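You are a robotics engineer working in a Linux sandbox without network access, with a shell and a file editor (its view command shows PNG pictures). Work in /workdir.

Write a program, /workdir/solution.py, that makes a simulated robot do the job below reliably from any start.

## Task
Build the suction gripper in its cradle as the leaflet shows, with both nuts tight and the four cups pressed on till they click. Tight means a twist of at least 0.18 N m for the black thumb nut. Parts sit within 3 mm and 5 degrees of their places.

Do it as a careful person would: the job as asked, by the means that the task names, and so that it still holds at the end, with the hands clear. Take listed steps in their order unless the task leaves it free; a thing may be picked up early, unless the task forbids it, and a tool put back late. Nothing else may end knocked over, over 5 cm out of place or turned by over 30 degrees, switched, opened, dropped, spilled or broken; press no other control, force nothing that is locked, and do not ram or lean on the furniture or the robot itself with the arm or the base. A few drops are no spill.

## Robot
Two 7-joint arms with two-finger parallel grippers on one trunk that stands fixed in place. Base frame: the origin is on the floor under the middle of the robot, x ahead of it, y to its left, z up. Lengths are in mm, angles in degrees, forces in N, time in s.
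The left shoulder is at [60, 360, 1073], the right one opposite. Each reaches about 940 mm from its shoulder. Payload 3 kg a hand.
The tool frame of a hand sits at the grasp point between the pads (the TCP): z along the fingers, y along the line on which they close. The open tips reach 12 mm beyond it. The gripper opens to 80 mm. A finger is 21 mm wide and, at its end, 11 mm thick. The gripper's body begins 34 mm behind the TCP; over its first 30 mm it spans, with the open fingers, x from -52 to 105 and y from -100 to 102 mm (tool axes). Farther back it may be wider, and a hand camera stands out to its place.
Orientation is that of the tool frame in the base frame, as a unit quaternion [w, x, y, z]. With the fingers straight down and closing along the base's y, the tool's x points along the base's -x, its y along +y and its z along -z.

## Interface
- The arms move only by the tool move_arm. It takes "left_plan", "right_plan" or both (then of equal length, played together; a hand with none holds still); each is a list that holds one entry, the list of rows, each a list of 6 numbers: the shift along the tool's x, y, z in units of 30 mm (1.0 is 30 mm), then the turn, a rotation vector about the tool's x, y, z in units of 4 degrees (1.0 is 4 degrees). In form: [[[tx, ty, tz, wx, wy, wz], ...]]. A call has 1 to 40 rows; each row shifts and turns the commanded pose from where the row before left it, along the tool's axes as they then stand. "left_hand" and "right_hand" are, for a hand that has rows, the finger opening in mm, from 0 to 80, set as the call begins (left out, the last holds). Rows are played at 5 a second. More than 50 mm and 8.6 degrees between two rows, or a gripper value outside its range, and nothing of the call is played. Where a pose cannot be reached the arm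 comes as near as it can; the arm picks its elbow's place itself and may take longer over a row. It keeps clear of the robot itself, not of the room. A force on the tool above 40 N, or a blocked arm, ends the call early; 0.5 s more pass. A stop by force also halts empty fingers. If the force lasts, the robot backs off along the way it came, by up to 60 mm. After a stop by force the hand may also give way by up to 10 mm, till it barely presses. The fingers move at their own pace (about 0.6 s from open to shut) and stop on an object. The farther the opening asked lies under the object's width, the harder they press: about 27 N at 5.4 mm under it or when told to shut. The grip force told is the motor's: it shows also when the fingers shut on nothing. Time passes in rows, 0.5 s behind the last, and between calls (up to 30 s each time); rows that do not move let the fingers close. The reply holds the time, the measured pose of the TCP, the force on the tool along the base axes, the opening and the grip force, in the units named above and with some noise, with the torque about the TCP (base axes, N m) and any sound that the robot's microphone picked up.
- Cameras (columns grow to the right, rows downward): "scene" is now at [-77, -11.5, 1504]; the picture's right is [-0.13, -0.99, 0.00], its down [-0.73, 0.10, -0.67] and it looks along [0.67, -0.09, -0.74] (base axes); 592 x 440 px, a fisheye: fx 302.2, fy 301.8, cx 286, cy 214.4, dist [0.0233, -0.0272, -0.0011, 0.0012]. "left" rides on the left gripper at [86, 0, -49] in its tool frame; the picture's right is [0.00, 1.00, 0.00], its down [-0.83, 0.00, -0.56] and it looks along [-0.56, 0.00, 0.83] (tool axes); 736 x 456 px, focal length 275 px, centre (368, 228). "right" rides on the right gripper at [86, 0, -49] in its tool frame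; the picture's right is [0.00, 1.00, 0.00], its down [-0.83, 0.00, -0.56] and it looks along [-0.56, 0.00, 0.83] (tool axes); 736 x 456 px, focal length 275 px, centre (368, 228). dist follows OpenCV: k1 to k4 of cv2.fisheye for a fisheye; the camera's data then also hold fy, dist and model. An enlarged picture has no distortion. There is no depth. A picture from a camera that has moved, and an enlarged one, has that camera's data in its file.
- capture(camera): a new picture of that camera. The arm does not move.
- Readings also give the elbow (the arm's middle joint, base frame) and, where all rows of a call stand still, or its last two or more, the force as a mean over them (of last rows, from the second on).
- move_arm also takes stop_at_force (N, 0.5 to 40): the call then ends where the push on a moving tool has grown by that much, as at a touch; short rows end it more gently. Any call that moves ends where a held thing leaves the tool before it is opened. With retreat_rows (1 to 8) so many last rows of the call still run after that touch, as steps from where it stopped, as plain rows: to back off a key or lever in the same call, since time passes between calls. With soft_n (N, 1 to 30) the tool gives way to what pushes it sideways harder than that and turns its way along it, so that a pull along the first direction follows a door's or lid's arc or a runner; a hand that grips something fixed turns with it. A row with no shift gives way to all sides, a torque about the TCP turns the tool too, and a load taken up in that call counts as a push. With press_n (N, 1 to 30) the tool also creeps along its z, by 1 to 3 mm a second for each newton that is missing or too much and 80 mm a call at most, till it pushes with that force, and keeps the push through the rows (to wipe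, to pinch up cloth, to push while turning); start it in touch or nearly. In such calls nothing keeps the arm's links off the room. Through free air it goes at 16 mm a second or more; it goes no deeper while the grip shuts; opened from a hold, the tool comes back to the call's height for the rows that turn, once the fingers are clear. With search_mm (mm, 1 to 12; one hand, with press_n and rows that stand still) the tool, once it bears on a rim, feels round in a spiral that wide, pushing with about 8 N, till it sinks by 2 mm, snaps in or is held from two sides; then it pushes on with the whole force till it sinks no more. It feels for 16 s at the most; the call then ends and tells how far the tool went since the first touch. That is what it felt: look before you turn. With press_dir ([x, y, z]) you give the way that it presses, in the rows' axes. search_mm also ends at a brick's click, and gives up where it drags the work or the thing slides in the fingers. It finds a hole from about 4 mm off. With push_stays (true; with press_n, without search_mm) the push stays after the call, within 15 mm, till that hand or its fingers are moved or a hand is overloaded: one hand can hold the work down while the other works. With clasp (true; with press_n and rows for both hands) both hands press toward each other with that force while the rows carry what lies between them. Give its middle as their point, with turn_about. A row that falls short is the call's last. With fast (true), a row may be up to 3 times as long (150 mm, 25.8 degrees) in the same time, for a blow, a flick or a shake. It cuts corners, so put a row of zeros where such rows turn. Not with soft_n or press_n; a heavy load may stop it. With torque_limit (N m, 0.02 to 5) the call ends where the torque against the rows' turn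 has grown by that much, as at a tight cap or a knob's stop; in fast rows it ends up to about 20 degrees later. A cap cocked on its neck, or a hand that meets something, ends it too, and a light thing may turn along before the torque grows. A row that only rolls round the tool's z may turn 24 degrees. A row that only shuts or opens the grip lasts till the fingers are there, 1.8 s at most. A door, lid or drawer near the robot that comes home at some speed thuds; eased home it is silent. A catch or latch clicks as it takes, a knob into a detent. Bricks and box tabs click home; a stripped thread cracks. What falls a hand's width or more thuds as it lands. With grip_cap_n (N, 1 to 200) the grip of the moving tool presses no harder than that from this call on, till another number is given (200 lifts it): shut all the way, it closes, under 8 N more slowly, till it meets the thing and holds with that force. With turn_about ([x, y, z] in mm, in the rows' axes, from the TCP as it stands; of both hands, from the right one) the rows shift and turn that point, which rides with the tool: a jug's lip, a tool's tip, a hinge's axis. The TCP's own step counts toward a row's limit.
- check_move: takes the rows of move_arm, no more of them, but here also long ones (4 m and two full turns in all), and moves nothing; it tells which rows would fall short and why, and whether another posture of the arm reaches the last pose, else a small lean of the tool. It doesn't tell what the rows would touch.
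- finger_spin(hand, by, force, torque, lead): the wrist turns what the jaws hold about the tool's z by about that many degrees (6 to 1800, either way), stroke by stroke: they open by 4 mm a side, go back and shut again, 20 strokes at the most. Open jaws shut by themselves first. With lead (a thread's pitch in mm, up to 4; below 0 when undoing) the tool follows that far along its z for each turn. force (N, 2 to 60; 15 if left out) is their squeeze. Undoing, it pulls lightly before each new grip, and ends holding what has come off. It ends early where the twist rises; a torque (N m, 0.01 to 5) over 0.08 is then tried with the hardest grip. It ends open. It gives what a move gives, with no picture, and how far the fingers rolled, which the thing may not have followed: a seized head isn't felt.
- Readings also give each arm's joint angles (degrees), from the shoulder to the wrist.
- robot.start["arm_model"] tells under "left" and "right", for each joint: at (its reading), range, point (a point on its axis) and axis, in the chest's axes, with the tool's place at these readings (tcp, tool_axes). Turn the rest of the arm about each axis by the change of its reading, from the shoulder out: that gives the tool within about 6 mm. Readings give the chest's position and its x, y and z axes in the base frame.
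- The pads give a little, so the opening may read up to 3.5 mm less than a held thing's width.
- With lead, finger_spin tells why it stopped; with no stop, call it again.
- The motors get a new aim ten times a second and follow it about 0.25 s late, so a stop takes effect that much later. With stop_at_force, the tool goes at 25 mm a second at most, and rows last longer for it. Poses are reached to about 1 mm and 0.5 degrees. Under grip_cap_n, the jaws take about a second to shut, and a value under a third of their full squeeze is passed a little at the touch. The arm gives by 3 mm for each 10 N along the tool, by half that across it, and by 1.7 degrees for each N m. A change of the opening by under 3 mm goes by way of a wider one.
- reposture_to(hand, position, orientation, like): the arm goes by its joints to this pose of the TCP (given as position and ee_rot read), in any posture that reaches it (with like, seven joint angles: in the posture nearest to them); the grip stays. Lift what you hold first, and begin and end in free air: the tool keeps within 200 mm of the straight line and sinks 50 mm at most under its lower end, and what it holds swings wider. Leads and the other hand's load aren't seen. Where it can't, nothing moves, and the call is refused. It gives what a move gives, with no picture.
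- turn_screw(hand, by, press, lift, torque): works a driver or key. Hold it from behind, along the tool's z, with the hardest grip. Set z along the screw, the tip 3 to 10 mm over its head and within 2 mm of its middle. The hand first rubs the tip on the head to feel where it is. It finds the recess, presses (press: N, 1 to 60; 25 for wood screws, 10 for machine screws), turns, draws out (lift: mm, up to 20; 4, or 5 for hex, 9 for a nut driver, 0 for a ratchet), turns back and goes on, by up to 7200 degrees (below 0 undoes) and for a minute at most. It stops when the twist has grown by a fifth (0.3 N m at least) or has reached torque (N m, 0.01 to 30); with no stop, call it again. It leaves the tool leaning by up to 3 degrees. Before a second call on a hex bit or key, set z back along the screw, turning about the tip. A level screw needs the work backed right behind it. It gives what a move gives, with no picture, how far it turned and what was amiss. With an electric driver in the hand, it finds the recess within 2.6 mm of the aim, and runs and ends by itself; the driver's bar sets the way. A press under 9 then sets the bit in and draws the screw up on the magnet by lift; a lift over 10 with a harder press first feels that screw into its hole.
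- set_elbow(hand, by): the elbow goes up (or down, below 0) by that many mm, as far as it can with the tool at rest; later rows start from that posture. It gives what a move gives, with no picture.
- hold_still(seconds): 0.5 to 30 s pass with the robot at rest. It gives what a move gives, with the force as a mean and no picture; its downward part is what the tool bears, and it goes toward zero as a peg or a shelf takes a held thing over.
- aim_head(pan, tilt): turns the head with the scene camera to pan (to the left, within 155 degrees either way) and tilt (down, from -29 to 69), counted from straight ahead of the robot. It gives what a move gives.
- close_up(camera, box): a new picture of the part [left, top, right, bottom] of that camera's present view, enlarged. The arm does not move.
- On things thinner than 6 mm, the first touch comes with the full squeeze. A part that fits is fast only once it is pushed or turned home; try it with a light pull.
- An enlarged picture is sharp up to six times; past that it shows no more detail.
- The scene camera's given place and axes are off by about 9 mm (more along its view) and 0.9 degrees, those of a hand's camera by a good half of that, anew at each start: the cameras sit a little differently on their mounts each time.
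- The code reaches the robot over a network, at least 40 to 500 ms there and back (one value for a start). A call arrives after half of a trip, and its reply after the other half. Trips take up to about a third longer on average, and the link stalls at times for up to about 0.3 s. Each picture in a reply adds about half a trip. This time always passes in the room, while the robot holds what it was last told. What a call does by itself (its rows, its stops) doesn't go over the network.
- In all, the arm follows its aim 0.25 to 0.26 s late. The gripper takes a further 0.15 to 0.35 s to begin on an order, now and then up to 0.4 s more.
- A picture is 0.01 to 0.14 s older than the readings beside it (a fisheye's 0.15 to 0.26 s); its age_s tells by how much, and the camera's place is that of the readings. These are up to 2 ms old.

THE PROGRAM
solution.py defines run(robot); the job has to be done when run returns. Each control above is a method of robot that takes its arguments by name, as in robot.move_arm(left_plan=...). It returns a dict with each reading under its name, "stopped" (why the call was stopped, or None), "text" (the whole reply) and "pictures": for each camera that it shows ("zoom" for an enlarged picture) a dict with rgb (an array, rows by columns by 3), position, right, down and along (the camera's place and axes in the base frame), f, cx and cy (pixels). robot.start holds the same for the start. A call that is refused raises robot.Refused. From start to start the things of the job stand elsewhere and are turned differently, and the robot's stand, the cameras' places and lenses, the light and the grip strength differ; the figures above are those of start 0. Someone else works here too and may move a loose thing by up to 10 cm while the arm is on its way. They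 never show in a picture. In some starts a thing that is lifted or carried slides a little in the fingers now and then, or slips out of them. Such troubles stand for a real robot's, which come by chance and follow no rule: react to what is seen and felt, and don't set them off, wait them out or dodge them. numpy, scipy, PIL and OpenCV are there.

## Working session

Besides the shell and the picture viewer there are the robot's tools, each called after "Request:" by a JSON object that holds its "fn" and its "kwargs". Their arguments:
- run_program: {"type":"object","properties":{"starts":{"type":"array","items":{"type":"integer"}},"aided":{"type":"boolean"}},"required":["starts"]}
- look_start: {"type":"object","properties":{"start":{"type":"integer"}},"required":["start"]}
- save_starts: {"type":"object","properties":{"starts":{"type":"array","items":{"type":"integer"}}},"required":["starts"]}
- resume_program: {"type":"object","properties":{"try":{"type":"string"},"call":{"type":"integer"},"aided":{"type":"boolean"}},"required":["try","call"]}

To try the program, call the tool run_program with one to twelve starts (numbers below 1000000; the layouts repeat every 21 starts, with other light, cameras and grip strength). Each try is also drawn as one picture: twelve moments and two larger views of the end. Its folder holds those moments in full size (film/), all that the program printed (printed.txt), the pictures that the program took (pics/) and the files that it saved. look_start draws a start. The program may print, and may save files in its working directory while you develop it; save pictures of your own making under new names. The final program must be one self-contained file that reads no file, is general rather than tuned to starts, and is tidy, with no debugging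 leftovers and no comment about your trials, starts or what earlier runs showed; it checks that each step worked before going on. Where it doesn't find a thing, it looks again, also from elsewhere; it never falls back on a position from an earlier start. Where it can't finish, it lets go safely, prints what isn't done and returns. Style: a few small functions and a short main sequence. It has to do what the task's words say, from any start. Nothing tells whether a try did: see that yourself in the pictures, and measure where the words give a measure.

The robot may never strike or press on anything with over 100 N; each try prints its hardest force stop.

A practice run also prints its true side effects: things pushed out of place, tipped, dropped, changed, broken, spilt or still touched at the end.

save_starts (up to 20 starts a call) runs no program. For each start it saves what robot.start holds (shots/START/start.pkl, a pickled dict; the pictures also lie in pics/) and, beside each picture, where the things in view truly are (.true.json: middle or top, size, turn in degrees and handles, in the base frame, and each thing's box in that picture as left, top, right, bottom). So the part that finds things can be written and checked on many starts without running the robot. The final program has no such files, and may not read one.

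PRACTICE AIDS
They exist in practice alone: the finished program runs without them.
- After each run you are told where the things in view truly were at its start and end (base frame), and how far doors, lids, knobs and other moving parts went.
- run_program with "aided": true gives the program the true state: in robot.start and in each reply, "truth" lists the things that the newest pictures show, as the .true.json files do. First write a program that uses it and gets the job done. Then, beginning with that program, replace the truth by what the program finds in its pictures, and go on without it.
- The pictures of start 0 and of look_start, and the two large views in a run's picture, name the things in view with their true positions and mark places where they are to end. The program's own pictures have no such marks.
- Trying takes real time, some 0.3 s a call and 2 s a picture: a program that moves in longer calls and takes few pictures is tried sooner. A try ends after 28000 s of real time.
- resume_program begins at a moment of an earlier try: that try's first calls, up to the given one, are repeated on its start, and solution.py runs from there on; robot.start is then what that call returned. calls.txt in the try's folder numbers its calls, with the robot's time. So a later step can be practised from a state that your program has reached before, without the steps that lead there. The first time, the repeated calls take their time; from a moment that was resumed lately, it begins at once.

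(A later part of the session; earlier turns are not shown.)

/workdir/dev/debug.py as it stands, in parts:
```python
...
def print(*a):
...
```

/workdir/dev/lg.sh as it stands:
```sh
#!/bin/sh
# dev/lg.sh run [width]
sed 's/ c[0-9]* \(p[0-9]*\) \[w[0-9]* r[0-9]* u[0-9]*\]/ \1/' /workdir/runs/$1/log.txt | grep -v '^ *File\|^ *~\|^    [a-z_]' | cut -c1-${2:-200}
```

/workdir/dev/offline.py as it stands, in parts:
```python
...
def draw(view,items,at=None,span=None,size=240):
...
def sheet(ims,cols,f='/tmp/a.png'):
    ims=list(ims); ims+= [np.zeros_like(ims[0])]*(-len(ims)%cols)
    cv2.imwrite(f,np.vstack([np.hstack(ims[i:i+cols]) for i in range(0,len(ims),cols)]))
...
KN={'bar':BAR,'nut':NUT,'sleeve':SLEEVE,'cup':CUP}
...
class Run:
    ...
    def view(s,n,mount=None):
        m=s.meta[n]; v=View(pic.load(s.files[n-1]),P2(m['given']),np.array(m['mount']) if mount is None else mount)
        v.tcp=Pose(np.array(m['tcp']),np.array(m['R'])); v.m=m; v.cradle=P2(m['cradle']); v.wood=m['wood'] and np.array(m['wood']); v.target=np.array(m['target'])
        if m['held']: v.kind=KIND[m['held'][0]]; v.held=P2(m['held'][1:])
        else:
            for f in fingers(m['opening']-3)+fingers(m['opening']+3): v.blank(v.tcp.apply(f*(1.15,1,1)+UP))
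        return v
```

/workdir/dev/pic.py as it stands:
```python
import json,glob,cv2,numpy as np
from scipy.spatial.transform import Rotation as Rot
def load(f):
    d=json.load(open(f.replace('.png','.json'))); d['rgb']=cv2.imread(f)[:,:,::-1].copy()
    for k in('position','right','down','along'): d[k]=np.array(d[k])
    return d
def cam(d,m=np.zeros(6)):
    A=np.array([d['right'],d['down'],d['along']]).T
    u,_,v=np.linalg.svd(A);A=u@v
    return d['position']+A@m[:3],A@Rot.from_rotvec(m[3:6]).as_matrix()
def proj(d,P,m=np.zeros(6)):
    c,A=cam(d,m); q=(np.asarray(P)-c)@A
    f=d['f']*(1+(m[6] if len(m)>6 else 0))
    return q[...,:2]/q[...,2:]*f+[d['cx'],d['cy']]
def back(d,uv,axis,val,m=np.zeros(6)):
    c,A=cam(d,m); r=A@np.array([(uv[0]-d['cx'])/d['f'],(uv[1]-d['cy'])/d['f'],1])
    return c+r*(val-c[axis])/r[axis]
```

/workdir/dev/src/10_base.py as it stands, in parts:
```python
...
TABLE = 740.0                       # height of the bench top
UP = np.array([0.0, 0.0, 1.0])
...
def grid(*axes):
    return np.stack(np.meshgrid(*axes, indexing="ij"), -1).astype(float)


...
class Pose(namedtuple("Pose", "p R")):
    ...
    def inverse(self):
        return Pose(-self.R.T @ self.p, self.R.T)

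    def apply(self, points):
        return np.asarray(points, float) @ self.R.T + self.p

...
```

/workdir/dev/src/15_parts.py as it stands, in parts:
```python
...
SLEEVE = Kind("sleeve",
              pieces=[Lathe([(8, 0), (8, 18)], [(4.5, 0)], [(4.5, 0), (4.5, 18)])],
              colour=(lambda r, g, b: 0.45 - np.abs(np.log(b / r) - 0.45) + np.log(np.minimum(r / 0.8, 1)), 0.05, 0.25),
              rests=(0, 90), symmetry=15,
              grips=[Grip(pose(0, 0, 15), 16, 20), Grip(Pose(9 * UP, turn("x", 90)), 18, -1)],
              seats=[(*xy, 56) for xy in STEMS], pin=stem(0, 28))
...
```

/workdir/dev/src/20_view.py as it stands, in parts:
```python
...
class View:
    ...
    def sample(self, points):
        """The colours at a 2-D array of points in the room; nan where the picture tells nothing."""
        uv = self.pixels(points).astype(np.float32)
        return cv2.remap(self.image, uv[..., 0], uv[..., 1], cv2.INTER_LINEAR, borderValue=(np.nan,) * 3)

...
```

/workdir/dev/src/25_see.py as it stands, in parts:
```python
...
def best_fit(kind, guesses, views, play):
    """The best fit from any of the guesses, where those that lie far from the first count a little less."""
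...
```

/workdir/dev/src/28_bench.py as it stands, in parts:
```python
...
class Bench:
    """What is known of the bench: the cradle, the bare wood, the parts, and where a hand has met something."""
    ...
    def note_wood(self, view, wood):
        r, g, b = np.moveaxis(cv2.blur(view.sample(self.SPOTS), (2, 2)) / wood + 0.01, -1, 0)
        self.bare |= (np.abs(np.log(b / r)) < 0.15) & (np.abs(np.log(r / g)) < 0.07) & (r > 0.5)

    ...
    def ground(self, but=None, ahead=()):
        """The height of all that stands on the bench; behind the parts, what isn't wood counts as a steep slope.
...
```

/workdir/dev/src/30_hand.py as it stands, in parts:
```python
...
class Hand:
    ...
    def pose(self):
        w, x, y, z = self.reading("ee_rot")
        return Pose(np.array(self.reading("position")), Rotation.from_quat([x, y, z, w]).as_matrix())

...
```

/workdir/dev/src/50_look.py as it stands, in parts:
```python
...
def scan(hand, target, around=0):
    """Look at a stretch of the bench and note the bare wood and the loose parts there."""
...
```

```bash
cd /workdir && for s in 14 17 18 19; do echo == $s; dev/lg.sh 017_start$s 170 | grep -v 'hover\|unmoved 0.[6-9]\|seat 0\.[7-9]\|spin 10\|spin 900\|load 0.[6-9]\| shut\|grasp.*None\|felt\|on_pin.* 0\.[6-9]' | head -48; done
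```

```text
== 14
 165 p28 SURVEY [(cup,[871 -315],0.79,1) (cup,[838 -132],0.79,0) (bar,[560 193],0.76,2) (cup,[631 -390],0.76,1) (cup,[694 -248],0.72,1) (bar,[598 -117],0.32,1) (eve,[770 
 180 p30 locate cup bar 0.72 2 [560.92 193.   759.49] 0.08 T:bar 561,193,760 t0
 180 p30 PLAN cup bar left ((0,78,44),None,12,0,-14,261)
 246 p38 locate cup bar 0.72 2 [ 598.77 -116.3   759.7 ] 0.48 T:bar 599,-116,760 t0
 246 p38 PLAN cup bar left ((0,-78,44),None,25,0,30,74)
 266 p41 unmoved 0.10 [ 0.12  0.07 -0.01] T:bar 602,-168,760 t0
 266 p41 Trying again: the cup bar has been moved.
 306 p45 locate cup bar 0.68 2 [ 601.73 -168.44  758.94] 0.96 T:bar 602,-168,760 t0
 306 p45 PLAN cup bar right ((0,-78,44),None,25,0,59,216)
 373 p53 locate thumb nut 0.69 2 [ 596.42 -219.86  747.27] 0.68 T:nut 596,-220,748 t0
 373 p53 PLAN thumb nut right ((0,-78,56),None,8,0,0,236)
 574 p57 spin 184.00 the twist at the wrist rose to the torque asked for [713.5 -66.5 814.8]
 604 p61 locate thumb nut 0.70 2 [586.7  344.27 747.27] 0.99 T:nut 587,344,748 t0
 604 p61 PLAN thumb nut left ((0,78,56),None,12,0,2,263)
 804 p65 spin 199.00 the twist at the wrist rose to the torque asked for [713.1  91.  815.1]
 830 p69 locate sleeve 0.79 3 [686.33 169.39 748.04] 0.71 T:eve 686,169,749 t0
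 830 p69 PLAN sleeve left ((-60,78,56),None,6,0,-28,137)
 872 p73    ! stopped in row 8 (left hand): it sank and bears again, or is held from two sides; the commanded pose is now the measured one
 872 p73   press 10 {'search_mm': 3} [653.1  89.8 810.9] [0.70 0.30 0.50]
 872 p73   searched [-2.05 -0.79  0.1 ]
 898 p77 locate sleeve 0.81 3 [715.47 200.29 748.65] 0.78 T:eve 715,200,749 t0
 898 p77 PLAN sleeve left ((60,78,56),None,6,0,-1,118)
 961 p85 locate sleeve 0.87 3 [795.16 288.11 756.24] 1.35 T:eve 795,288,757 t0
 961 p85 PLAN sleeve left ((-60,-78,56),None,16,0,6,56)
 984 p88 bump [-1.26 -0.21  4.3 ] [-0.80 -0.10 0.70] [-0.01 0.02 0.00]
 984 p88 Trying again: the hand met something beside the sleeve.
1012 p92 locate sleeve 0.85 4 [795.17 287.85 756.27] 1.55 T:eve 795,288,757 t0
1012 p92 PLAN sleeve left ((-60,-78,56),None,19,0,-69,56)
1232 p134 Not finished: no sleeve was found within reach.
== 17
 167 p28 SURVEY [(cup,[646 -250],0.81,1) (cup,[760 -115],0.76,1) (bar,[649 467],0.70,2) (cup,[849 -81],0.69,0) (cup,[564 -196],0.67,0) (bar,[610 -91],0.38,85) (eve,[820 3
 182 p30 locate sleeve 0.87 3 [823.74 196.66 748.04] 0.13 T:eve 824,197,749 t0
 182 p30 CLEAR sleeve left None
 197 p32 locate cup bar 0.74 2 [648.28 466.87 759.51] 0.78 T:bar 648,467,760 t0
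 197 p32 PLAN cup bar left ((0,78,44),None,18,0,-50,193)
 380 p58 locate cup bar 0.76 2 [600.75 -97.3  759.69] 0.32 T:bar 600,-97,760 t0
 380 p58 PLAN cup bar left ((0,-78,44),None,11,0,15,85)
 451 p66 locate thumb nut 0.66 2 [695.23 -82.23 746.53] 0.34 T:nut 695,-82,748 t0
 451 p66 PLAN thumb nut right ((0,-78,56),None,4,0,6,100)
 467 p69 unmoved 0.55 [-0.07 -0.11 -0.09] T:nut 695,-82,748 t0
 660 p70 spin 250.00 the twist at the wrist rose to the torque asked for [712.8   3.1 815. ]
 930 p110 locate thumb nut 0.71 2 [563.3  317.86 746.98] 0.61 T:nut 563,318,748 t0
 930 p110 PLAN thumb nut left ((0,78,56),None,9,0,5,284)
1138 p114 spin 184.00 the twist at the wrist rose to the torque asked for [713.2 160.4 813.6]
1160 p118 locate sleeve 0.88 3 [820.   344.17 756.12] 1.38 T:eve 820,344,757 t0
1160 p118 PLAN sleeve left ((60,78,56),None,8,0,1,35)
1218 p126 locate sleeve 0.87 2 [823.58 196.93 747.99] 0.41 T:eve 824,197,749 t0
1218 p126 PLAN sleeve left None
1236 p128 locate sleeve 0.83 3 [587.37  47.2  748.13] 2.01 T:eve 587,48,749 t0
1236 p128 PLAN sleeve left ((-60,-78,56),None,7,0,76,178)
1398 p154 locate sleeve 0.88 2 [823.63 196.87 748.3 ] 0.43 T:eve 824,197,749 t0
1398 p154 PLAN sleeve left None
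1506 p174 locate sleeve 0.87 2 [823.52 196.8  748.01] 0.45 T:eve 824,197,749 t0
1506 p174 PLAN sleeve left None
1612 p194 locate sleeve 0.84 2 [823.35 196.86 748.31] 0.39 T:eve 824,197,749 t0
1612 p194 PLAN sleeve left None
1720 p214 locate sleeve 0.83 2 [823.69 197.11 747.98] 0.67 T:eve 824,197,749 t0
1720 p214 PLAN sleeve left None
1829 p234 locate sleeve 0.86 2 [823.58 196.71 748.07] 0.49 T:eve 824,197,749 t0
1829 p234 PLAN sleeve left None
1935 p254 locate sleeve 0.87 2 [823.75 196.88 748.27] 0.43 T:eve 824,197,749 t0
1935 p254 PLAN sleeve left ((-60,78,56),None,30,0,117,13)
2184 p296 Not finished: no sleeve was found within reach.
== 18
 154 p28 SURVEY [(cup,[742 -200],0.84,0) (cup,[630 -314],0.84,1) (cup,[843 -92],0.83,1) (cup,[921 -287],0.83,0) (bar,[680 -159],0.82,1) (bar,[729 425],0.82,1) (eve,[593 2
 165 p30 locate cup bar 0.81 2 [ 680.34 -158.26  759.78] 0.49 T:bar 681,-158,760 t0
 165 p30 PLAN cup bar right ((0,-78,44),None,10,0,-13,140)
 231 p38 locate cup bar 0.81 2 [729.53 424.3  759.11] 0.53 T:bar 730,425,760 t0
 231 p38 PLAN cup bar left ((0,78,44),None,17,0,-26,120)
 293 p46 locate thumb nut 0.72 2 [588.42  85.87 747.07] 0.52 T:nut 588,86,748 t0
 293 p46 PLAN thumb nut left ((0,78,56),None,9,0,-33,196)
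 496 p50 spin 209.00 the twist at the wrist rose to the torque asked for [749.2 126.6 813.3]
 524 p54 locate thumb nut 0.71 2 [ 699.12 -265.44  747.58] 0.31 T:nut 699,-265,748 t0
 524 p54 PLAN thumb nut right ((0,-78,56),None,10,0,7,146)
 728 p58 spin 209.00 the twist at the wrist rose to the torque asked for [748.6 -31.6 814.7]
 755 p62 locate sleeve 0.88 3 [621.11 158.15 747.9 ] 0.37 T:eve 621,158,749 t0
 755 p62 PLAN sleeve left ((-60,78,56),None,4,0,5,195)
 814 p70 locate sleeve 0.86 3 [754.31 234.49 748.04] 0.25 T:eve 754,235,749 t0
 814 p70 PLAN sleeve left ((60,78,56),None,9,0,-5,88)
 872 p78 locate sleeve 0.85 4 [595.55 211.33 748.19] 0.68 T:eve 595,211,749 t0
 872 p78 PLAN sleeve left ((-60,-78,56),None,11,0,1,234)
 933 p86 locate sleeve 0.89 3 [862.96 205.24 747.88] 0.47 T:eve 863,205,749 t0
 933 p86 PLAN sleeve left ((60,-78,56),None,68,20,-94,20)
 993 p94 locate cup 0.94 2 [ 742.27 -199.57  756.05] 0.20 T:cup 742,-200,756 t0
 993 p94 PLAN cup right ((-60,-78,74),None,8,0,2,94)
1026 p98    ! heard: snap
1028 p98   press 12 {} [690.6 -31.  840.2] [-9.50 -3.30 11.90]
1052 p102 locate cup 0.94 2 [ 631.48 -313.32  755.72] 0.14 T:cup 631,-313,756 t0
1052 p102 PLAN cup right ((-60,78,74),None,25,0,-5,220)
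1087 p106    ! heard: snap
1087 p106    ! stopped in row 8 (right hand): it sank and bears again, or is held from two sides; the commanded pose is now the measured one
1087 p106   press 10 {'search_mm': 3} [688.4 123.6 840.5] [-0.20 -0.90 1.10]
1087 p106   searched [0.62 0.79 0.39]
1089 p106   press 12 {} [688.8 124.1 840.3] [-5.10 -5.00 10.80]
1113 p110 locate cup 0.90 2 [844.33 -92.05 755.77] 0.42 T:cup 844,-92,756 t0
1113 p110 PLAN cup right None
1181 p130 locate cup 0.92 2 [844.42 -91.91 756.06] 0.22 T:cup 844,-92,756 t0
1181 p130 PLAN cup right None
1248 p150 locate cup 0.91 2 [844.19 -91.99 755.76] 0.19 T:cup 844,-92,756 t0
1248 p150 PLAN cup right None
1317 p170 locate cup 0.89 2 [844.15 -92.05 755.71] 0.92 T:cup 844,-92,756 t0
1317 p170 PLAN cup right None
1386 p190 locate cup 0.90 2 [844.4  -91.92 755.76] 0.12 T:cup 844,-92,756 t0
1386 p190 PLAN cup right None
1459 p210 locate cup 0.89 2 [844.33 -91.91 755.79] 0.80 T:cup 844,-92,756 t0
1459 p210 PLAN cup right None
1533 p230 locate cup 0.91 2 [844.08 -92.05 756.01] 0.41 T:cup 844,-92,756 t0
1533 p230 PLAN cup right None
1606 p250 locate cup 0.89 2 [844.33 -92.16 755.78] 1.10 T:cup 844,-92,756 t0
1606 p250 PLAN cup right None
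1679 p270 locate cup 0.90 2 [844.34 -91.92 755.91] 0.97 T:cup 844,-92,756 t0
1679 p270 PLAN cup right None
== 19
 158 p28 SURVEY [(cup,[788 -32],0.85,1) (cup,[563 -50],0.80,1) (cup,[902 -121],0.79,1) (bar,[791 276],0.78,0) (bar,[643 -328],0.69,1) (cup,[611 -5],0.66,1) (eve,[695 424]
 173 p30 locate cup bar 0.75 2 [790.16 276.83 760.03] 0.47 T:bar 790,277,760 t0
 173 p30 PLAN cup bar left ((0,78,44),None,11,0,55,59)
 195 p33 bump [-0.36  0.47  3.6 ] [0.20 0.10 -0.50] [0.02 0.02 0.00]
 195 p33 Trying again: the hand met something beside the cup bar.
 228 p37 locate cup bar 0.75 2 [790.3  277.17 759.98] 0.40 T:bar 790,277,760 t0
 228 p37 PLAN cup bar left ((0,78,44),None,15,0,-125,59)
 248 p40 bump [-0.4   0.03  3.6 ] [-0.30 0.30 -0.10] [0.01 0.01 -0.01]
 248 p40 Trying again: the hand met something beside the cup bar.
 291 p44 locate cup bar 0.78 2 [ 641.59 -328.89  759.1 ] 0.43 T:bar 642,-329,760 t0
 291 p44 PLAN cup bar right ((0,-78,44),None,21,0,-70,209)
 360 p52 locate cup bar 0.75 2 [790.42 276.87 759.88] 0.49 T:bar 790,277,760 t0
 360 p52 PLAN cup bar left ((0,78,44),None,71,0,55,59)
 383 p55    ! stopped in row 9 (left hand): the force on the tool passed its limit at 40 N (the readings are from after the stop); the commanded pose is now the measured 
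 383 p55 bump [-0.72 -0.57  3.6 ] [-0.60 0.30 0.70] [0.04 0.02 -0.02]
 383 p55 Trying again: the hand met something beside the cup bar.
 413 p59 locate cup bar 0.72 2 [790.35 276.67 759.85] 0.44 T:bar 790,277,760 t0
 413 p59 PLAN cup bar left ((0,78,44),None,75,0,-125,59)
 432 p62 bump [-0.55 -1.57  3.5 ] [0.50 -0.30 0.60] [-0.02 -0.01 0.01]
 432 p62 Trying again: the hand met something beside the cup bar.
 466 p66 locate cup bar 0.77 2 [790.31 276.87 759.89] 0.39 T:bar 790,277,760 t0
 466 p66 PLAN cup bar left ((0,78,44),None,131,0,55,59)
 489 p69 bump [-0.71 -0.87  3.5 ] [-0.50 -0.10 -0.40] [0.04 0.00 -0.02]
 489 p69 Trying again: the hand met something beside the cup bar.
 522 p73 locate cup bar 0.69 2 [790.32 276.7  759.92] 0.53 T:bar 790,277,760 t0
 522 p73 PLAN cup bar left ((0,78,44),None,135,0,-125,59)
 542 p76 bump [-0.12  0.1   3.5 ] [-0.30 0.60 0.90] [0.00 -0.04 -0.01]
 542 p76 Trying again: the hand met something beside the cup bar.
 580 p80 locate cup bar 0.71 2 [790.36 276.72 759.63] 0.60 T:bar 790,277,760 t0
 580 p80 PLAN cup bar left ((0,78,44),None,191,0,55,59)
 604 p83 bump [ 0.64 -0.52  3.6 ] [0.70 -0.20 -0.60] [-0.02 0.02 0.01]
 604 p83 Trying again: the hand met something beside the cup bar.
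 637 p87 locate cup bar 0.75 2 [790.38 276.7  759.91] 0.45 T:bar 790,277,760 t0
 637 p87 PLAN cup bar left ((0,78,44),None,195,0,-125,59)
 657 p90 bump [ 0.02 -0.3   3.5 ] [0.20 0.40 0.00] [-0.04 -0.02 -0.01]
 657 p90 Trying again: the hand met something beside the cup bar.
 696 p94 locate cup bar 0.69 2 [790.29 276.78 759.92] 0.50 T:bar 790,277,760 t0
 696 p94 PLAN cup bar left ((0,78,44),None,251,0,55,59)
 718 p97 bump [-0.29  1.12  3.4 ] [-0.20 -0.30 0.10] [-0.03 0.02 0.03]
 718 p97 Trying again: the hand met something beside the cup bar.
 753 p101 locate cup bar 0.74 2 [790.27 276.97 759.86] 0.44 T:bar 790,277,760 t0
 753 p101 PLAN cup bar left ((0,78,44),None,255,0,-125,59)
 774 p104 bump [0.63 0.63 3.4 ] [-0.30 -0.10 0.30] [0.01 -0.01 0.00]
 774 p104 Trying again: the hand met something beside the cup bar.
 812 p108 locate cup bar 0.71 2 [790.36 276.87 759.84] 0.58 T:bar 790,277,760 t0
 812 p108 PLAN cup bar left ((0,78,44),None,311,0,55,59)
 836 p111 bump [-0.86 -0.47  3.8 ] [0.00 -0.30 -1.20] [0.01 -0.02 0.01]
 836 p111 Trying again: the hand met something beside the cup bar.
```

```bash
cd /workdir
cat > dev/replay.py <<'E'
exec(open('/workdir/dev/offline.py').read())
def surveyviews(r):
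    return [r.view(n) for n in list(range(6,15))+list(range(20,29))]
if __name__=='__main__':
    r=Run(sys.argv[1]); b=Bench()
    for v in surveyviews(r):
        b.cradle=v.cradle; b.note_wood(v,v.wood)
    print(b.bare.sum(), v.wood)
    g=b.ground()
    im=np.dstack([b.bare*255,np.clip(g.room*4,0,255),np.clip((g.maps[0]-TABLE)*3,0,255)]).astype(np.uint8)[::-1,::-1]
    cv2.imwrite('/tmp/a.png',im)
E
OMP_NUM_THREADS=1 python3 dev/replay.py 017_start0; python3 - <<'E'
import json
for l in list(open('/workdir/runs/017_start0/views.jsonl'))[:30]:
    m=json.loads(l); print(m['n'],m['hand'],[round(x) for x in m['target']],end=' | ')
E
```

```text
0 [159. 149. 108.]
1 left [720, 60, 740] | 2 left [708, -126, 775] | 3 left [708, -126, 775] | 4 left [708, -126, 775] | 5 left [708, -126, 775] | 6 left [594, -39, 740] | 7 left [594, 151, 740] | 8 left [594, 341, 740] | 9 left [734, 341, 740] | 10 left [734, 151, 740] | 11 left [734, -39, 740] | 12 left [874, -39, 740] | 13 left [874, 151, 740] | 14 left [874, 341, 740] | 15 right [720, -60, 740] | 16 right [716, -130, 775] | 17 right [716, -130, 775] | 18 right [716, -130, 775] | 19 right [716, -130, 775] | 20 right [594, -220, 740] | 21 right [594, -410, 740] | 22 right [594, -600, 740] | 23 right [734, -599, 740] | 24 right [734, -409, 740] | 25 right [734, -219, 740] | 26 right [874, -219, 740] | 27 right [874, -409, 740] | 28 right [874, -599, 740] | 29 right [843, -14, 751] | 30 right [843, -14, 751] | 
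```

View /tmp/a.png

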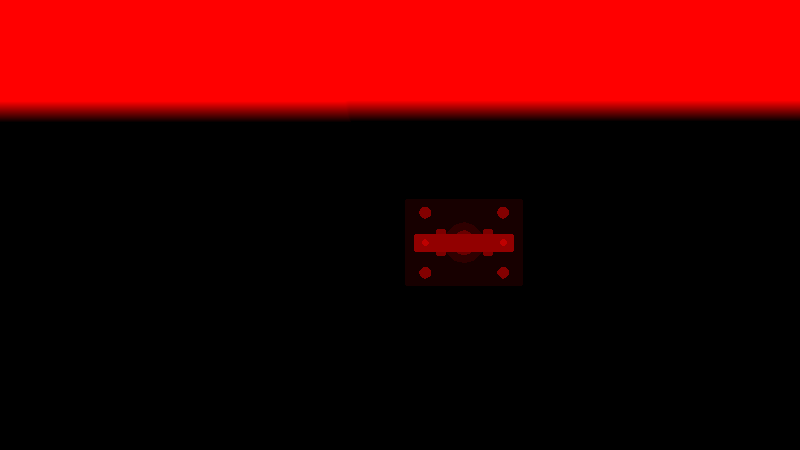

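```bash
cd /workdir && cat > dev/mosaic.py <<'E'
exec(open('/workdir/dev/offline.py').read())
def surveyviews(r):
    return [r.view(n) for n in list(range(6,15))+list(range(20,29))]
def mosaic(name):
    r=Run(name); V=surveyviews(r)
    P=V[0].cradle.apply(grid(np.arange(420,-260,-1.),np.arange(680,-680,-1.),[0])[:,:,0])
    im=np.zeros(P.shape); best=np.full(P.shape[:2],1e9)
    for v in V:
        c=v.sample(P); d=np.linalg.norm(P-v.target,axis=-1); ok=np.isfinite(c[...,0])&(d<best)
        im[ok]=c[ok]; best[ok]=d[ok]
    return im[:,:,::-1].astype(np.uint8)
if __name__=='__main__':
    cv2.imwrite('/tmp/a.png',np.vstack([mosaic(n) for n in sys.argv[1:]]))
E
OMP_NUM_THREADS=1 python3 dev/mosaic.py 017_start12 017_start17
```

```text
(no output)
```

View /tmp/a.png

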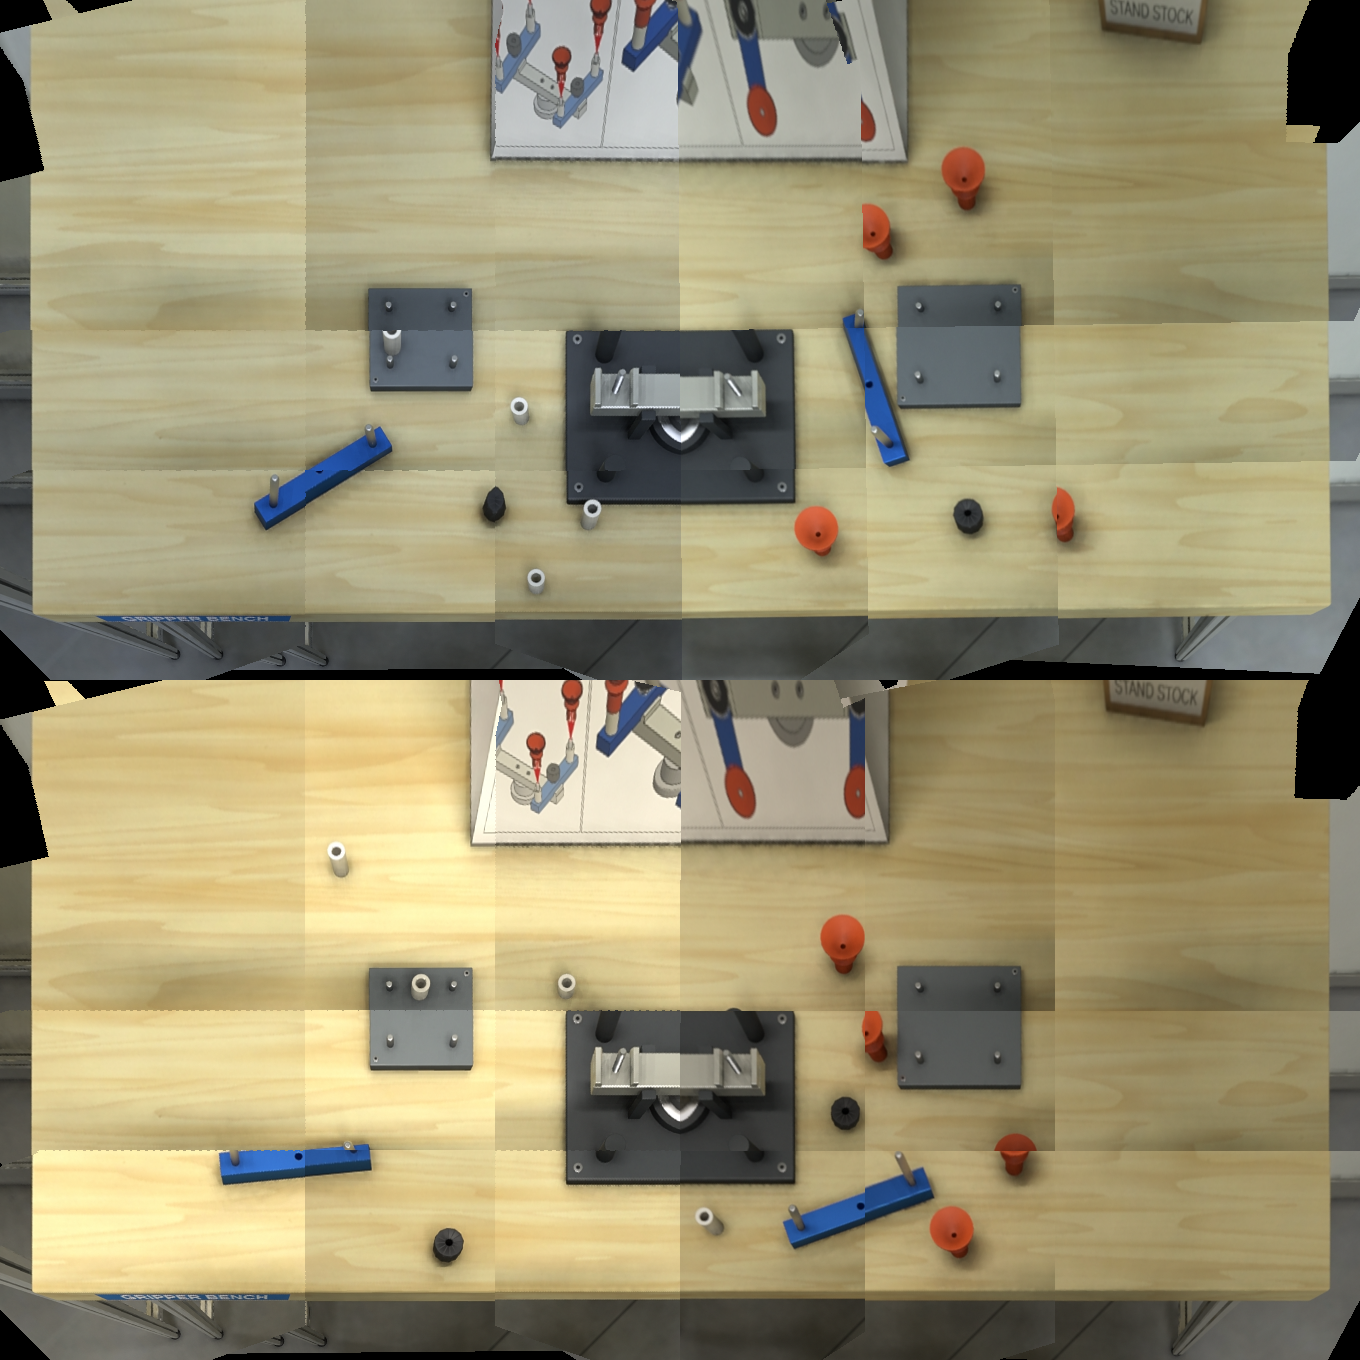

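```bash
cd /workdir && cat > dev/surveytest.py <<'E'
exec(open('/workdir/dev/offline.py').read())
def surveyviews(r):
    return [r.view(n) for n in list(range(6,15))+list(range(20,29))]
def things(V):
    T={}
    for v in V:
        for t in v.m['truth'] or []:
            n=t['name'].split()[-1]
            if n in KN and not any(k[0]==n and np.linalg.norm(np.subtract(k[1],t['centre']))<5 for k in T): T[(n,tuple(t['centre']))]=t
    return T
class FakeHand:
    def __init__(s,b,v): s.bench,s.v,s.wood,s.cradle=b,v,v.wood,v.cradle
    def look(s,*a,**k): return s.v
def replay(name):
    r=Run(name); V=surveyviews(r); b=Bench()
    for v in V:
        b.cradle=v.cradle; scan(FakeHand(b,v),v.target)
    return b,V
if __name__=='__main__':
  log=lambda *a:0
  for name in sys.argv[1:]:
    t0=time.time(); b,V=replay(name); T=things(V); out=[]; used=set(); sc=[]
    for (n,c),t in T.items():
        p=min(b.loose,key=lambda p:np.linalg.norm((p.middle-c)[:2])); d=np.linalg.norm((p.middle-c)[:2])
        ok=d<8 and p.kind is KN[n] and abs(p.tilt-t['tilt'])<20
        if d<20: used.add(id(p))
        if ok: sc.append(f'{n[0]}{p.score*100:.0f}')
        else: out.append(f'MISS {n} {np.round(c).astype(int)} t{t["tilt"]:.0f}'+(f' (as {p.kind.name[-3:]} d{d:.0f} t{p.tilt:.0f} {p.score:.2f})' if d<20 else ''))
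    out+=[f'FALSE {p.kind.name[-3:]} {b.cradle.inverse().apply(p.middle).round().astype(int)} t{p.tilt:.0f} {p.score:.2f}' for p in b.loose if id(p) not in used]
    print(name[4:],len(T),'%.0fs'%(time.time()-t0),' '.join(sorted(sc)),'\n     ','; '.join(out),flush=True)
    pickle.dump((b.cradle.p,b.cradle.R,b.bare,[(p.kind.name,*p.pose,p.score) for p in b.loose]),open(f'/tmp/bench_{name}.pkl','wb'))
E
export OMP_NUM_THREADS=1; (python3 dev/surveytest.py 017_start{0,3,5,6,7,8} > /tmp/o1 2>&1 &  python3 dev/surveytest.py 017_start{12,13,14,17,18,19} > /tmp/o2 2>&1; wait); cat /tmp/o1 /tmp/o2
```

```text
start0 12 58s b72 b75 c71 c81 c83 c86 n46 n53 s52 s53 s60 s70 
      FALSE eve [ 38 221  12] t92 0.43; FALSE nut [  54 -107   18] t91 0.37; FALSE eve [-205  538   13] t90 0.35; FALSE eve [ 55 301  12] t88 0.33; FALSE eve [ 33 301  12] t91 0.32; FALSE nut [  -3 -107   18] t91 0.31; FALSE eve [-223  -13   12] t90 0.30; FALSE eve [-235 -470   12] t90 0.29; FALSE eve [-228 -483   12] t90 0.27; FALSE nut [-220 -379   18] t90 0.26; FALSE nut [ 64 -48  16] t45 0.26; FALSE nut [64 -7 16] t45 0.25
start3 12 39s b71 c58 c77 c81 c81 n47 n57 s39 s58 s61 s64 
      MISS bar [885 334 760] t0 (as bar d9 t88 0.34); FALSE nut [  65 -103   16] t47 0.33; FALSE nut [ 64 103  16] t46 0.32; FALSE nut [-224  511   18] t90 0.29; FALSE eve [198 396  12] t90 0.28; FALSE nut [-214  572   18] t90 0.28; FALSE nut [64 48 16] t46 0.26; FALSE nut [ 65 -42  16] t47 0.26; FALSE nut [ 65 -13  16] t47 0.25
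start5 12 42s b65 b84 c82 c84 c84 c85 n55 s64 s65 s67 s67 
      MISS nut [639 345 748] t0 (as nut d2 t89 0.35); FALSE nut [  64 -104   16] t46 0.33; FALSE eve [-213 -390   13] t90 0.30; FALSE eve [ 37 300  13] t90 0.29; FALSE eve [-134  234   13] t90 0.28; FALSE nut [ 64 -46  16] t46 0.27; FALSE nut [-218 -496   19] t90 0.27; FALSE eve [-199  530   13] t90 0.26
start6 12 67s b57 b74 c63 c66 c66 c86 n35 n58 s49 s71 s71 s76 
      FALSE nut [-208  547   17] t90 0.31; FALSE nut [-214  407   17] t91 0.30; FALSE eve [-220 -534   11] t90 0.27; FALSE nut [ 57 107  17] t90 0.25
start7 12 67s b63 b67 c46 c78 c80 c83 n38 n45 s51 s67 s70 s71 
      FALSE eve [ -7 321  12] t90 0.36; FALSE nut [  55 -107   18] t92 0.36; FALSE nut [ -73 -107   18] t92 0.35; FALSE nut [ 65 103  15] t47 0.31; FALSE eve [-23 217  11] t90 0.31; FALSE eve [-234 -472   12] t90 0.31; FALSE nut [-224  537   18] t90 0.31; FALSE nut [-218  591   17] t90 0.30; FALSE eve [ 31 301  12] t91 0.29; FALSE eve [ 44 301  12] t90 0.29; FALSE eve [-229  -17   12] t90 0.28; FALSE nut [65 45 15] t47 0.26; FALSE nut [ 65 -50  15] t45 0.26; FALSE nut [-217 -381   18] t90 0.25
start8 12 55s b40 b73 c82 c83 c84 c85 n41 n41 s50 s59 s66 s66 
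      FALSE nut [  66 -107   18] t93 0.37; FALSE eve [-209  529   12] t90 0.35; FALSE nut [-217  583   18] t90 0.32; FALSE nut [ 64 102  16] t47 0.30; FALSE eve [-235  -22   12] t90 0.26; FALSE nut [ 64 -49  16] t45 0.26; FALSE nut [64 45 16] t47 0.26; FALSE nut [64 -8 16] t45 0.26
start12 12 58s b42 b74 c51 c66 c68 c76 n31 n44 s69 s71 s75 s83 
      FALSE eve [-204  490   13] t90 0.35; FALSE nut [ 65 101  16] t46 0.34; FALSE eve [-222 -539   13] t90 0.26; FALSE nut [ 63 -12  16] t46 0.26; FALSE nut [64 47 16] t46 0.26
start13 12 39s b66 b76 c66 c77 c79 c81 n57 s54 s65 s69 s73 
      MISS nut [ 579 -103  748] t0 (as nut d4 t45 0.29); FALSE eve [ 38 300  13] t90 0.44; FALSE nut [  64 -108   19] t93 0.36; FALSE nut [-233 -465   19] t90 0.32; FALSE nut [-215  580   19] t90 0.29; FALSE nut [ 64 -47  16] t46 0.26
start14 12 44s b32 b76 c72 c76 c79 c79 n34 s51 s54 s60 s75 
      MISS nut [ 596 -220  748] t0 (as nut d2 t90 0.33); FALSE nut [  65 -103   16] t47 0.34; FALSE nut [-221  578   18] t90 0.30; FALSE eve [-202 -516   12] t90 0.29; FALSE nut [-210  514   18] t90 0.26; FALSE nut [65  7 16] t47 0.26; FALSE nut [64 43 16] t47 0.26; FALSE nut [ 65 -48  16] t47 0.25
start17 12 74s b70 c67 c69 c76 c81 n34 n42 s44 s53 s54 s69 
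      MISS bar [600 -97 760] t0 (as bar d11 t85 0.38); FALSE nut [-208  495   18] t90 0.42; FALSE eve [-38 316  12] t90 0.38; FALSE eve [ -78 -215   12] t89 0.35; FALSE nut [-215  551   18] t90 0.34; FALSE nut [  64 -104   16] t47 0.34; FALSE nut [ 64 102  16] t46 0.33; FALSE nut [64  5 16] t47 0.26; FALSE nut [ 64 -43  16] t47 0.26; FALSE nut [64 46 16] t46 0.26
start18 12 61s b82 b82 c83 c83 c84 c84 n54 n57 s63 s68 s69 s72 
      FALSE nut [-218  515   18] t90 0.32; FALSE nut [-211  562   17] t89 0.28; FALSE eve [-219 -537   12] t90 0.27
start19 12 55s b69 b78 c66 c79 c80 c85 n39 n58 s75 s79 s79 s79 
      FALSE eve [-203  510   12] t90 0.38; FALSE eve [-225  563   12] t90 0.27; FALSE nut [ 57 107  18] t90 0.26; FALSE nut [ 65 -41  16] t47 0.26; FALSE nut [65 -5 16] t47 0.26; FALSE eve [-218 -541   12] t90 0.25
```

```bash
cd /workdir && cat > /tmp/pl.py <<'E'
exec(open('/workdir/dev/mosaic.py').read().split("if __name__")[0])
ims=[]
for s in (0,3,5,6,7,8,12,13,14,17,18,19):
    r=Run(f'017_start{s}'); row=[]
    for n,c in ((10,(82,260)),(24,(74,-280))):
        v=r.view(n)
        P=v.cradle.apply(grid(c[0]+np.arange(80,-80,-1.),c[1]+np.arange(80,-80,-1.),[8])[:,:,0])
        row.append(np.nan_to_num(v.sample(P))[:,:,::-1].astype(np.uint8))
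    ims.append(np.hstack(row))
sheet(ims,4)
import glob
for s in range(20):
    T={}
    for f in glob.glob(f'/workdir/shots/{s}/pics/*.true.json'):
        for t in json.load(open(f))['things']: T[(t['name'],tuple(t['centre']))]=t
    beam=[t for t in T.values() if 'beam' in t['name']]
    c=np.array(beam[0]['centre'][:2] if beam else {0:(714,-129),18:(749,47)}[s])
    print(s,c,[(t['name'].split()[-1],(np.array(t['centre'][:2])-c).round().astype(int).tolist()) for t in T.values() if t['foot_top_z'][0]>745 and t['name'].split()[-1] in KN])
print({t['name'] for t in T.values()})
E
OMP_NUM_THREADS=1 python3 /tmp/pl.py
```

```text
0 [ 714 -129] []
1 [714.  83.] [('sleeve', [75, 252])]
2 [714. -59.] [('sleeve', [71, 264]), ('sleeve', [114, 253])]
3 [714.  12.] [('cup', [15, -292])]
4 [714.  12.] [('sleeve', [67, 237]), ('cup', [26, -259])]
5 [749. -23.] []
6 [749.  47.] [('sleeve', [-72, 99]), ('cup', [70, -271])]
7 [ 714. -129.] []
8 [714. -59.] []
9 [714.  12.] [('cup', [72, -255])]
10 [714.  12.] []
11 [714. -59.] []
12 [714.  83.] [('sleeve', [67, 287])]
13 [714. -59.] []
14 [714.  12.] [('sleeve', [56, 110]), ('sleeve', [81, 276])]
15 [714.  12.] []
16 [749. 118.] [('sleeve', [103, 271])]
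17 [714.  83.] [('sleeve', [106, 261])]
18 [749  47] []
19 [714.  83.] [('cup', [75, -115])]
{'orange suction cup', 'white sleeve', 'black thumb nut', 'gripper beam', 'cup bar'}
```

View /tmp/a.png

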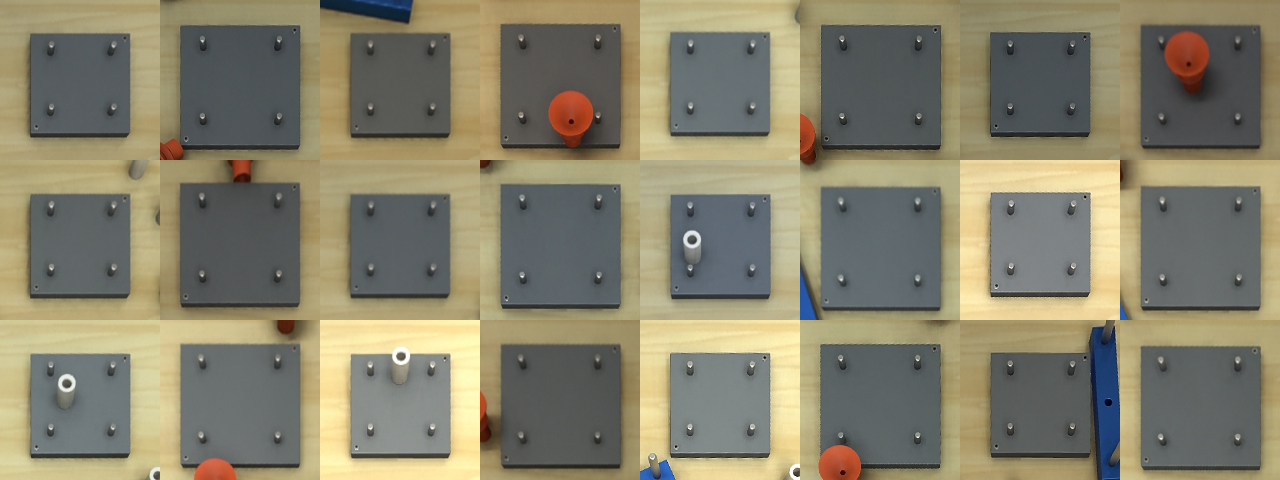

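```bash
cd /workdir && dev/lg.sh 017_start7 200 | sed -n '/ 487 p60/,/ 566 p67/p'; grep -h ' load ' runs/017_*/log.txt | sed 's/.*load//' | awk '{print}' | python3 -c "
import sys,re
for l in sys.stdin:
    v=[float(x) for x in re.findall(r'-?\d+\.?\d*',l)[:7]]
    if max(map(abs,v[1:4]))>1.3 or max(map(abs,v[4:]))>1.5 or v[0]<0.6: print(l.strip())
"; sed -n 1,3p runs/017_start6/calls.txt | cut -c1-300; cat runs/017_start6/printed.txt | tail -5 | cut -c1-400; dev/lg.sh 017_start5 200 | grep seat;  dev/lg.sh 017_start14 200 | grep 'seat\|on_pin'
```

```text
 487 p60 grasp [ 0.02 -0.18  0.3 ] None
 489 p60 shut 26.80 21.80 [-0.60 -0.20 0.30]
 492 p61 load 0.73 [ 1.18 -0.01 -2.55 -0.02  3.57 -0.  ] [712.72 -50.49 827.24] T:nut 713,-51,826 t0
 492 p61 Trying again: the thumb nut did not go onto its pin.
 492 p61 Trying again: no place to put the thumb nut down.
 492 p61 Trying again: no place to put the thumb nut down.
 492 p61 Trying again: no place to put the thumb nut down.
 499 p61 Trying again: the thumb nut has left the fingers.
 566 p67 locate thumb nut 0.64 2 [ 650.23 -412.03  747.96] 0.90 T:nut 650,-412,748 t0
0.67 [-0.15  0.06 -1.32 -0.01 -0.85 -0.  ] [714.54 -65.26 826.52] T:nut 715,-65,825 t0
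0.84 [-0.83  0.08  0.28  0.07 -2.43 -0.  ] [771.73 160.03 845.61] T:eve 772,161,846 t0
0.89 [ 0.34  0.24 -1.67 -0.22 -0.17  0.  ] [689.54 -30.43 855.12] T:cup 690,-30,854 t1
0.65 [ 0.63  0.12 -1.44  0.15  0.36  0.03] [712.34 -52.44 837.64] T:bar 713,-53,837 t0
0.59 [ 0.71  0.04 -3.41 -0.09  0.08  0.23] [ 712.62 -208.17  840.72] T:bar 712,-208,840 t0
0.73 [ 1.18 -0.01 -2.55 -0.02  3.57 -0.  ] [712.72 -50.49 827.24] T:nut 713,-51,826 t0
1 3.2 s move_arm
2 6.0 s move_arm
3 6.3 s close_up
 246 c81 p37 [w597 r286 u85] Trying again: the cup bar has left the fingers.
 347 c109 p48 [w791 r385 u121] Trying again: the cup bar has left the fingers.
 801 c249 p106 [w1591 r858 u294] Not finished: no cup bar was found within reach.
 179 p32 seat 0.84 [-0.09 -0.12  0.02]
 263 p40 seat 0.71 [-0.23  0.96  0.08]
 331 p48 seat 0.79 [-0.27  0.39 -0.14]
 678 p74 seat 0.75 [-0.13 -1.02  0.06]
 912 p82 seat 0.82 [-0.37  0.03 -0.03]
 977 p90 seat 0.77 [ 1.11  0.93 -0.26]
1039 p98 seat 0.81 [-0.19  0.63 -0.15]
 193 p32 seat 0.83 [-0.11  0.11 -0.21]
 234 p36 on_pin cup bar 0.71 [ 0.   77.68 42.63] 0.17 -0.31 T:bar 714,90,804 t0
 260 p40 seat 0.78 [-0.38 -0.01 -0.14]
 320 p47 seat 0.82 [-0.17  0.1  -0.04]
 361 p51 on_pin cup bar 0.70 [  0.9  -78.1   44.16] 0.49 -0.30 T:bar 714,-66,804 t0
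 386 p55 seat 0.82 [ 0.01  0.47 -0.18]
 587 p59 on_pin thumb nut 0.63 [  0.24 -78.44  55.54] 0.07 -0.19 T:bar 714,-66,804 t0
 616 p63 seat 0.83 [ 0.4  -0.66 -0.2 ]
 818 p67 on_pin thumb nut 0.64 [-0.17 78.58 55.66] 0.10 -0.08 T:nut 714,90,804 t0
 843 p71 seat 0.82 [ 1.18  1.06 -0.27]
 886 p75 on_pin sleeve 0.78 [-60.65  78.23  55.43] 0.07 -0.08 T:eve 653,90,805 t0
 911 p79 seat 0.81 [-0.28  0.93 -0.37]
 949 p83 on_pin sleeve 0.72 [60.06 79.13 55.85] 0.33 -0.08 T:eve 774,91,805 t0
 973 p87 seat 0.76 [ 1.26  0.53 -0.22]
1025 p94 seat 0.76 [ 1.18  0.52 -0.22]
1065 p98 on_pin sleeve 0.76 [-58.54 -77.03  55.68] 0.20 -0.08 T:eve 655,-65,805 t0
```

View /workdir/runs/017_start6/film.png

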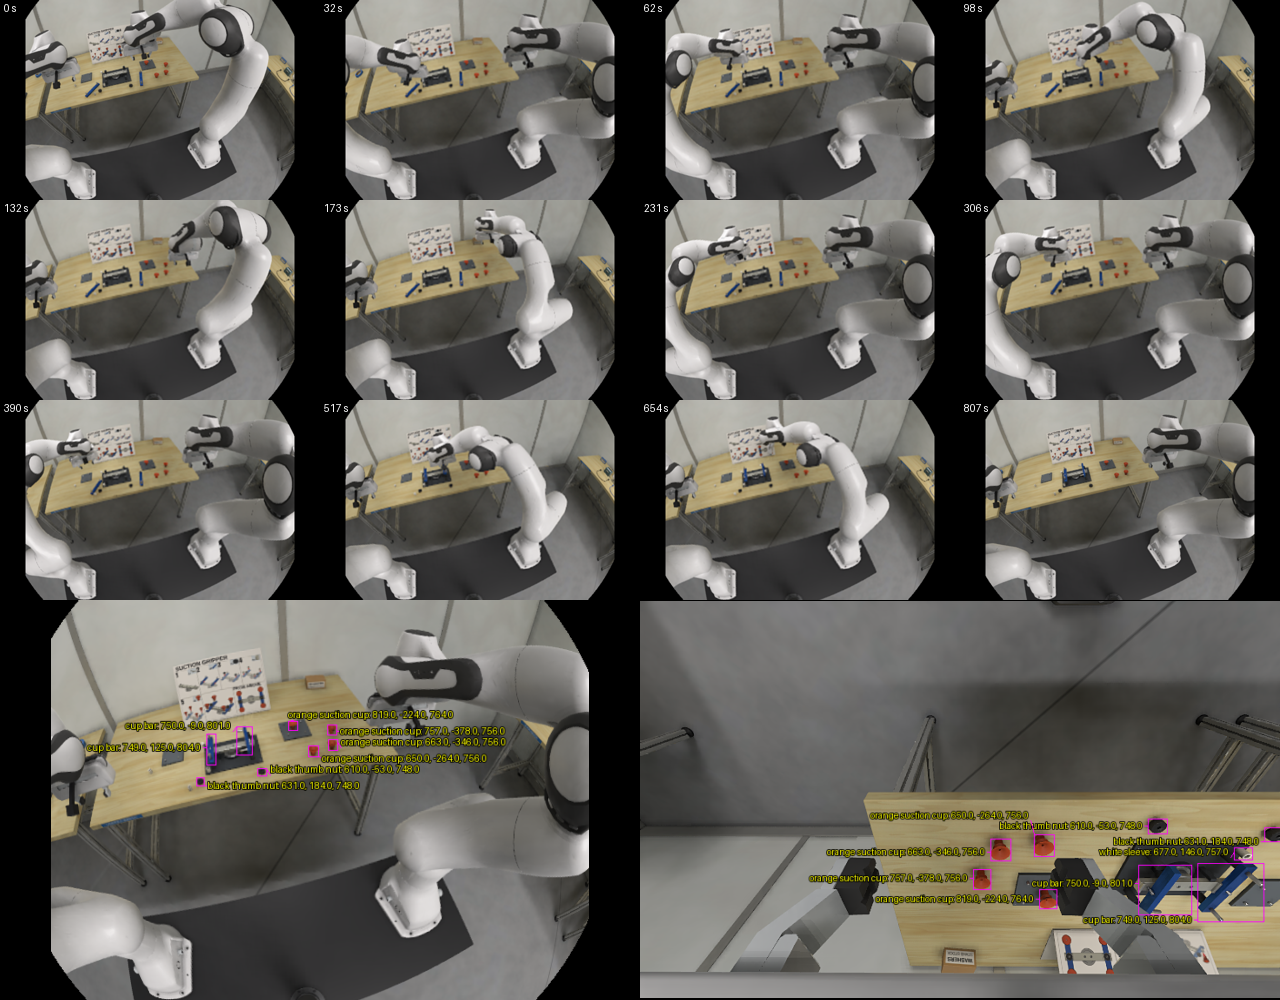

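```bash
cd /workdir && cat > /tmp/p.py <<'E'
exec(open('/workdir/dev/offline.py').read())
ims=[]
for name,n,seat in (('017_start5',89,(-60,78,56)),('017_start14',70,(-60,78,56)),('017_start0',73,(-60,78,56))):
    r=Run(name); views=[r.view(n),r.view(n+1)]; kind=SLEEVE
    seat=views[0].cradle@pose(*seat); tip=kind.pin.height*UP
    guesses = [seat @ pose(x, y, 0) for x, y in product((0, -1.5, 1.5, -3, 3), repeat=2)]
    score, where = best_fit(kind.pin, guesses, views, np.diag([2, 2, 0.5, 0.1, 0.1, 0.1]))
    print(score,seat.inverse().apply(where.apply(tip))-tip,[ (v.camera.p-seat.p).round() for v in views])
    for v in views:
        sc,w=best_fit(kind.pin, guesses, [v], np.diag([2, 2, 0.1, 0.1, 0.1, 0.1])); print('  ',sc,seat.inverse().apply(w.apply(tip))-tip)
        ims.append(draw(v,[(kind.pin,where,'')],seat.apply(kind.pin.middle),50,400))
sheet(ims[0::2]+ims[1::2],3)
E
OMP_NUM_THREADS=1 python3 /tmp/p.py
```

```text
0.7745257946691889 [ 1.11  0.93 -0.26] [array([-96.,  46., 187.]), array([ 97.,  42., 185.])]
   0.827692103666549 [ 0.72  1.18 -0.  ]
   0.7829390801704814 [ 1.26  0.93 -0.  ]
0.8191198005018242 [ 1.18  1.06 -0.27] [array([-101.,   54.,  183.]), array([106.,  42., 183.])]
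   0.8417085814440546 [0.86 1.3  0.  ]
   0.7868619669292861 [ 1.7   1.19 -0.  ]
0.8259582541660662 [-0.32 -1.92 -0.16] [array([-84.,  61., 175.]), array([101.,  25., 175.])]
   0.8495456332521593 [-0.45 -1.82 -0.  ]
   0.7944032623998414 [ 0.   -1.84 -0.  ]
```

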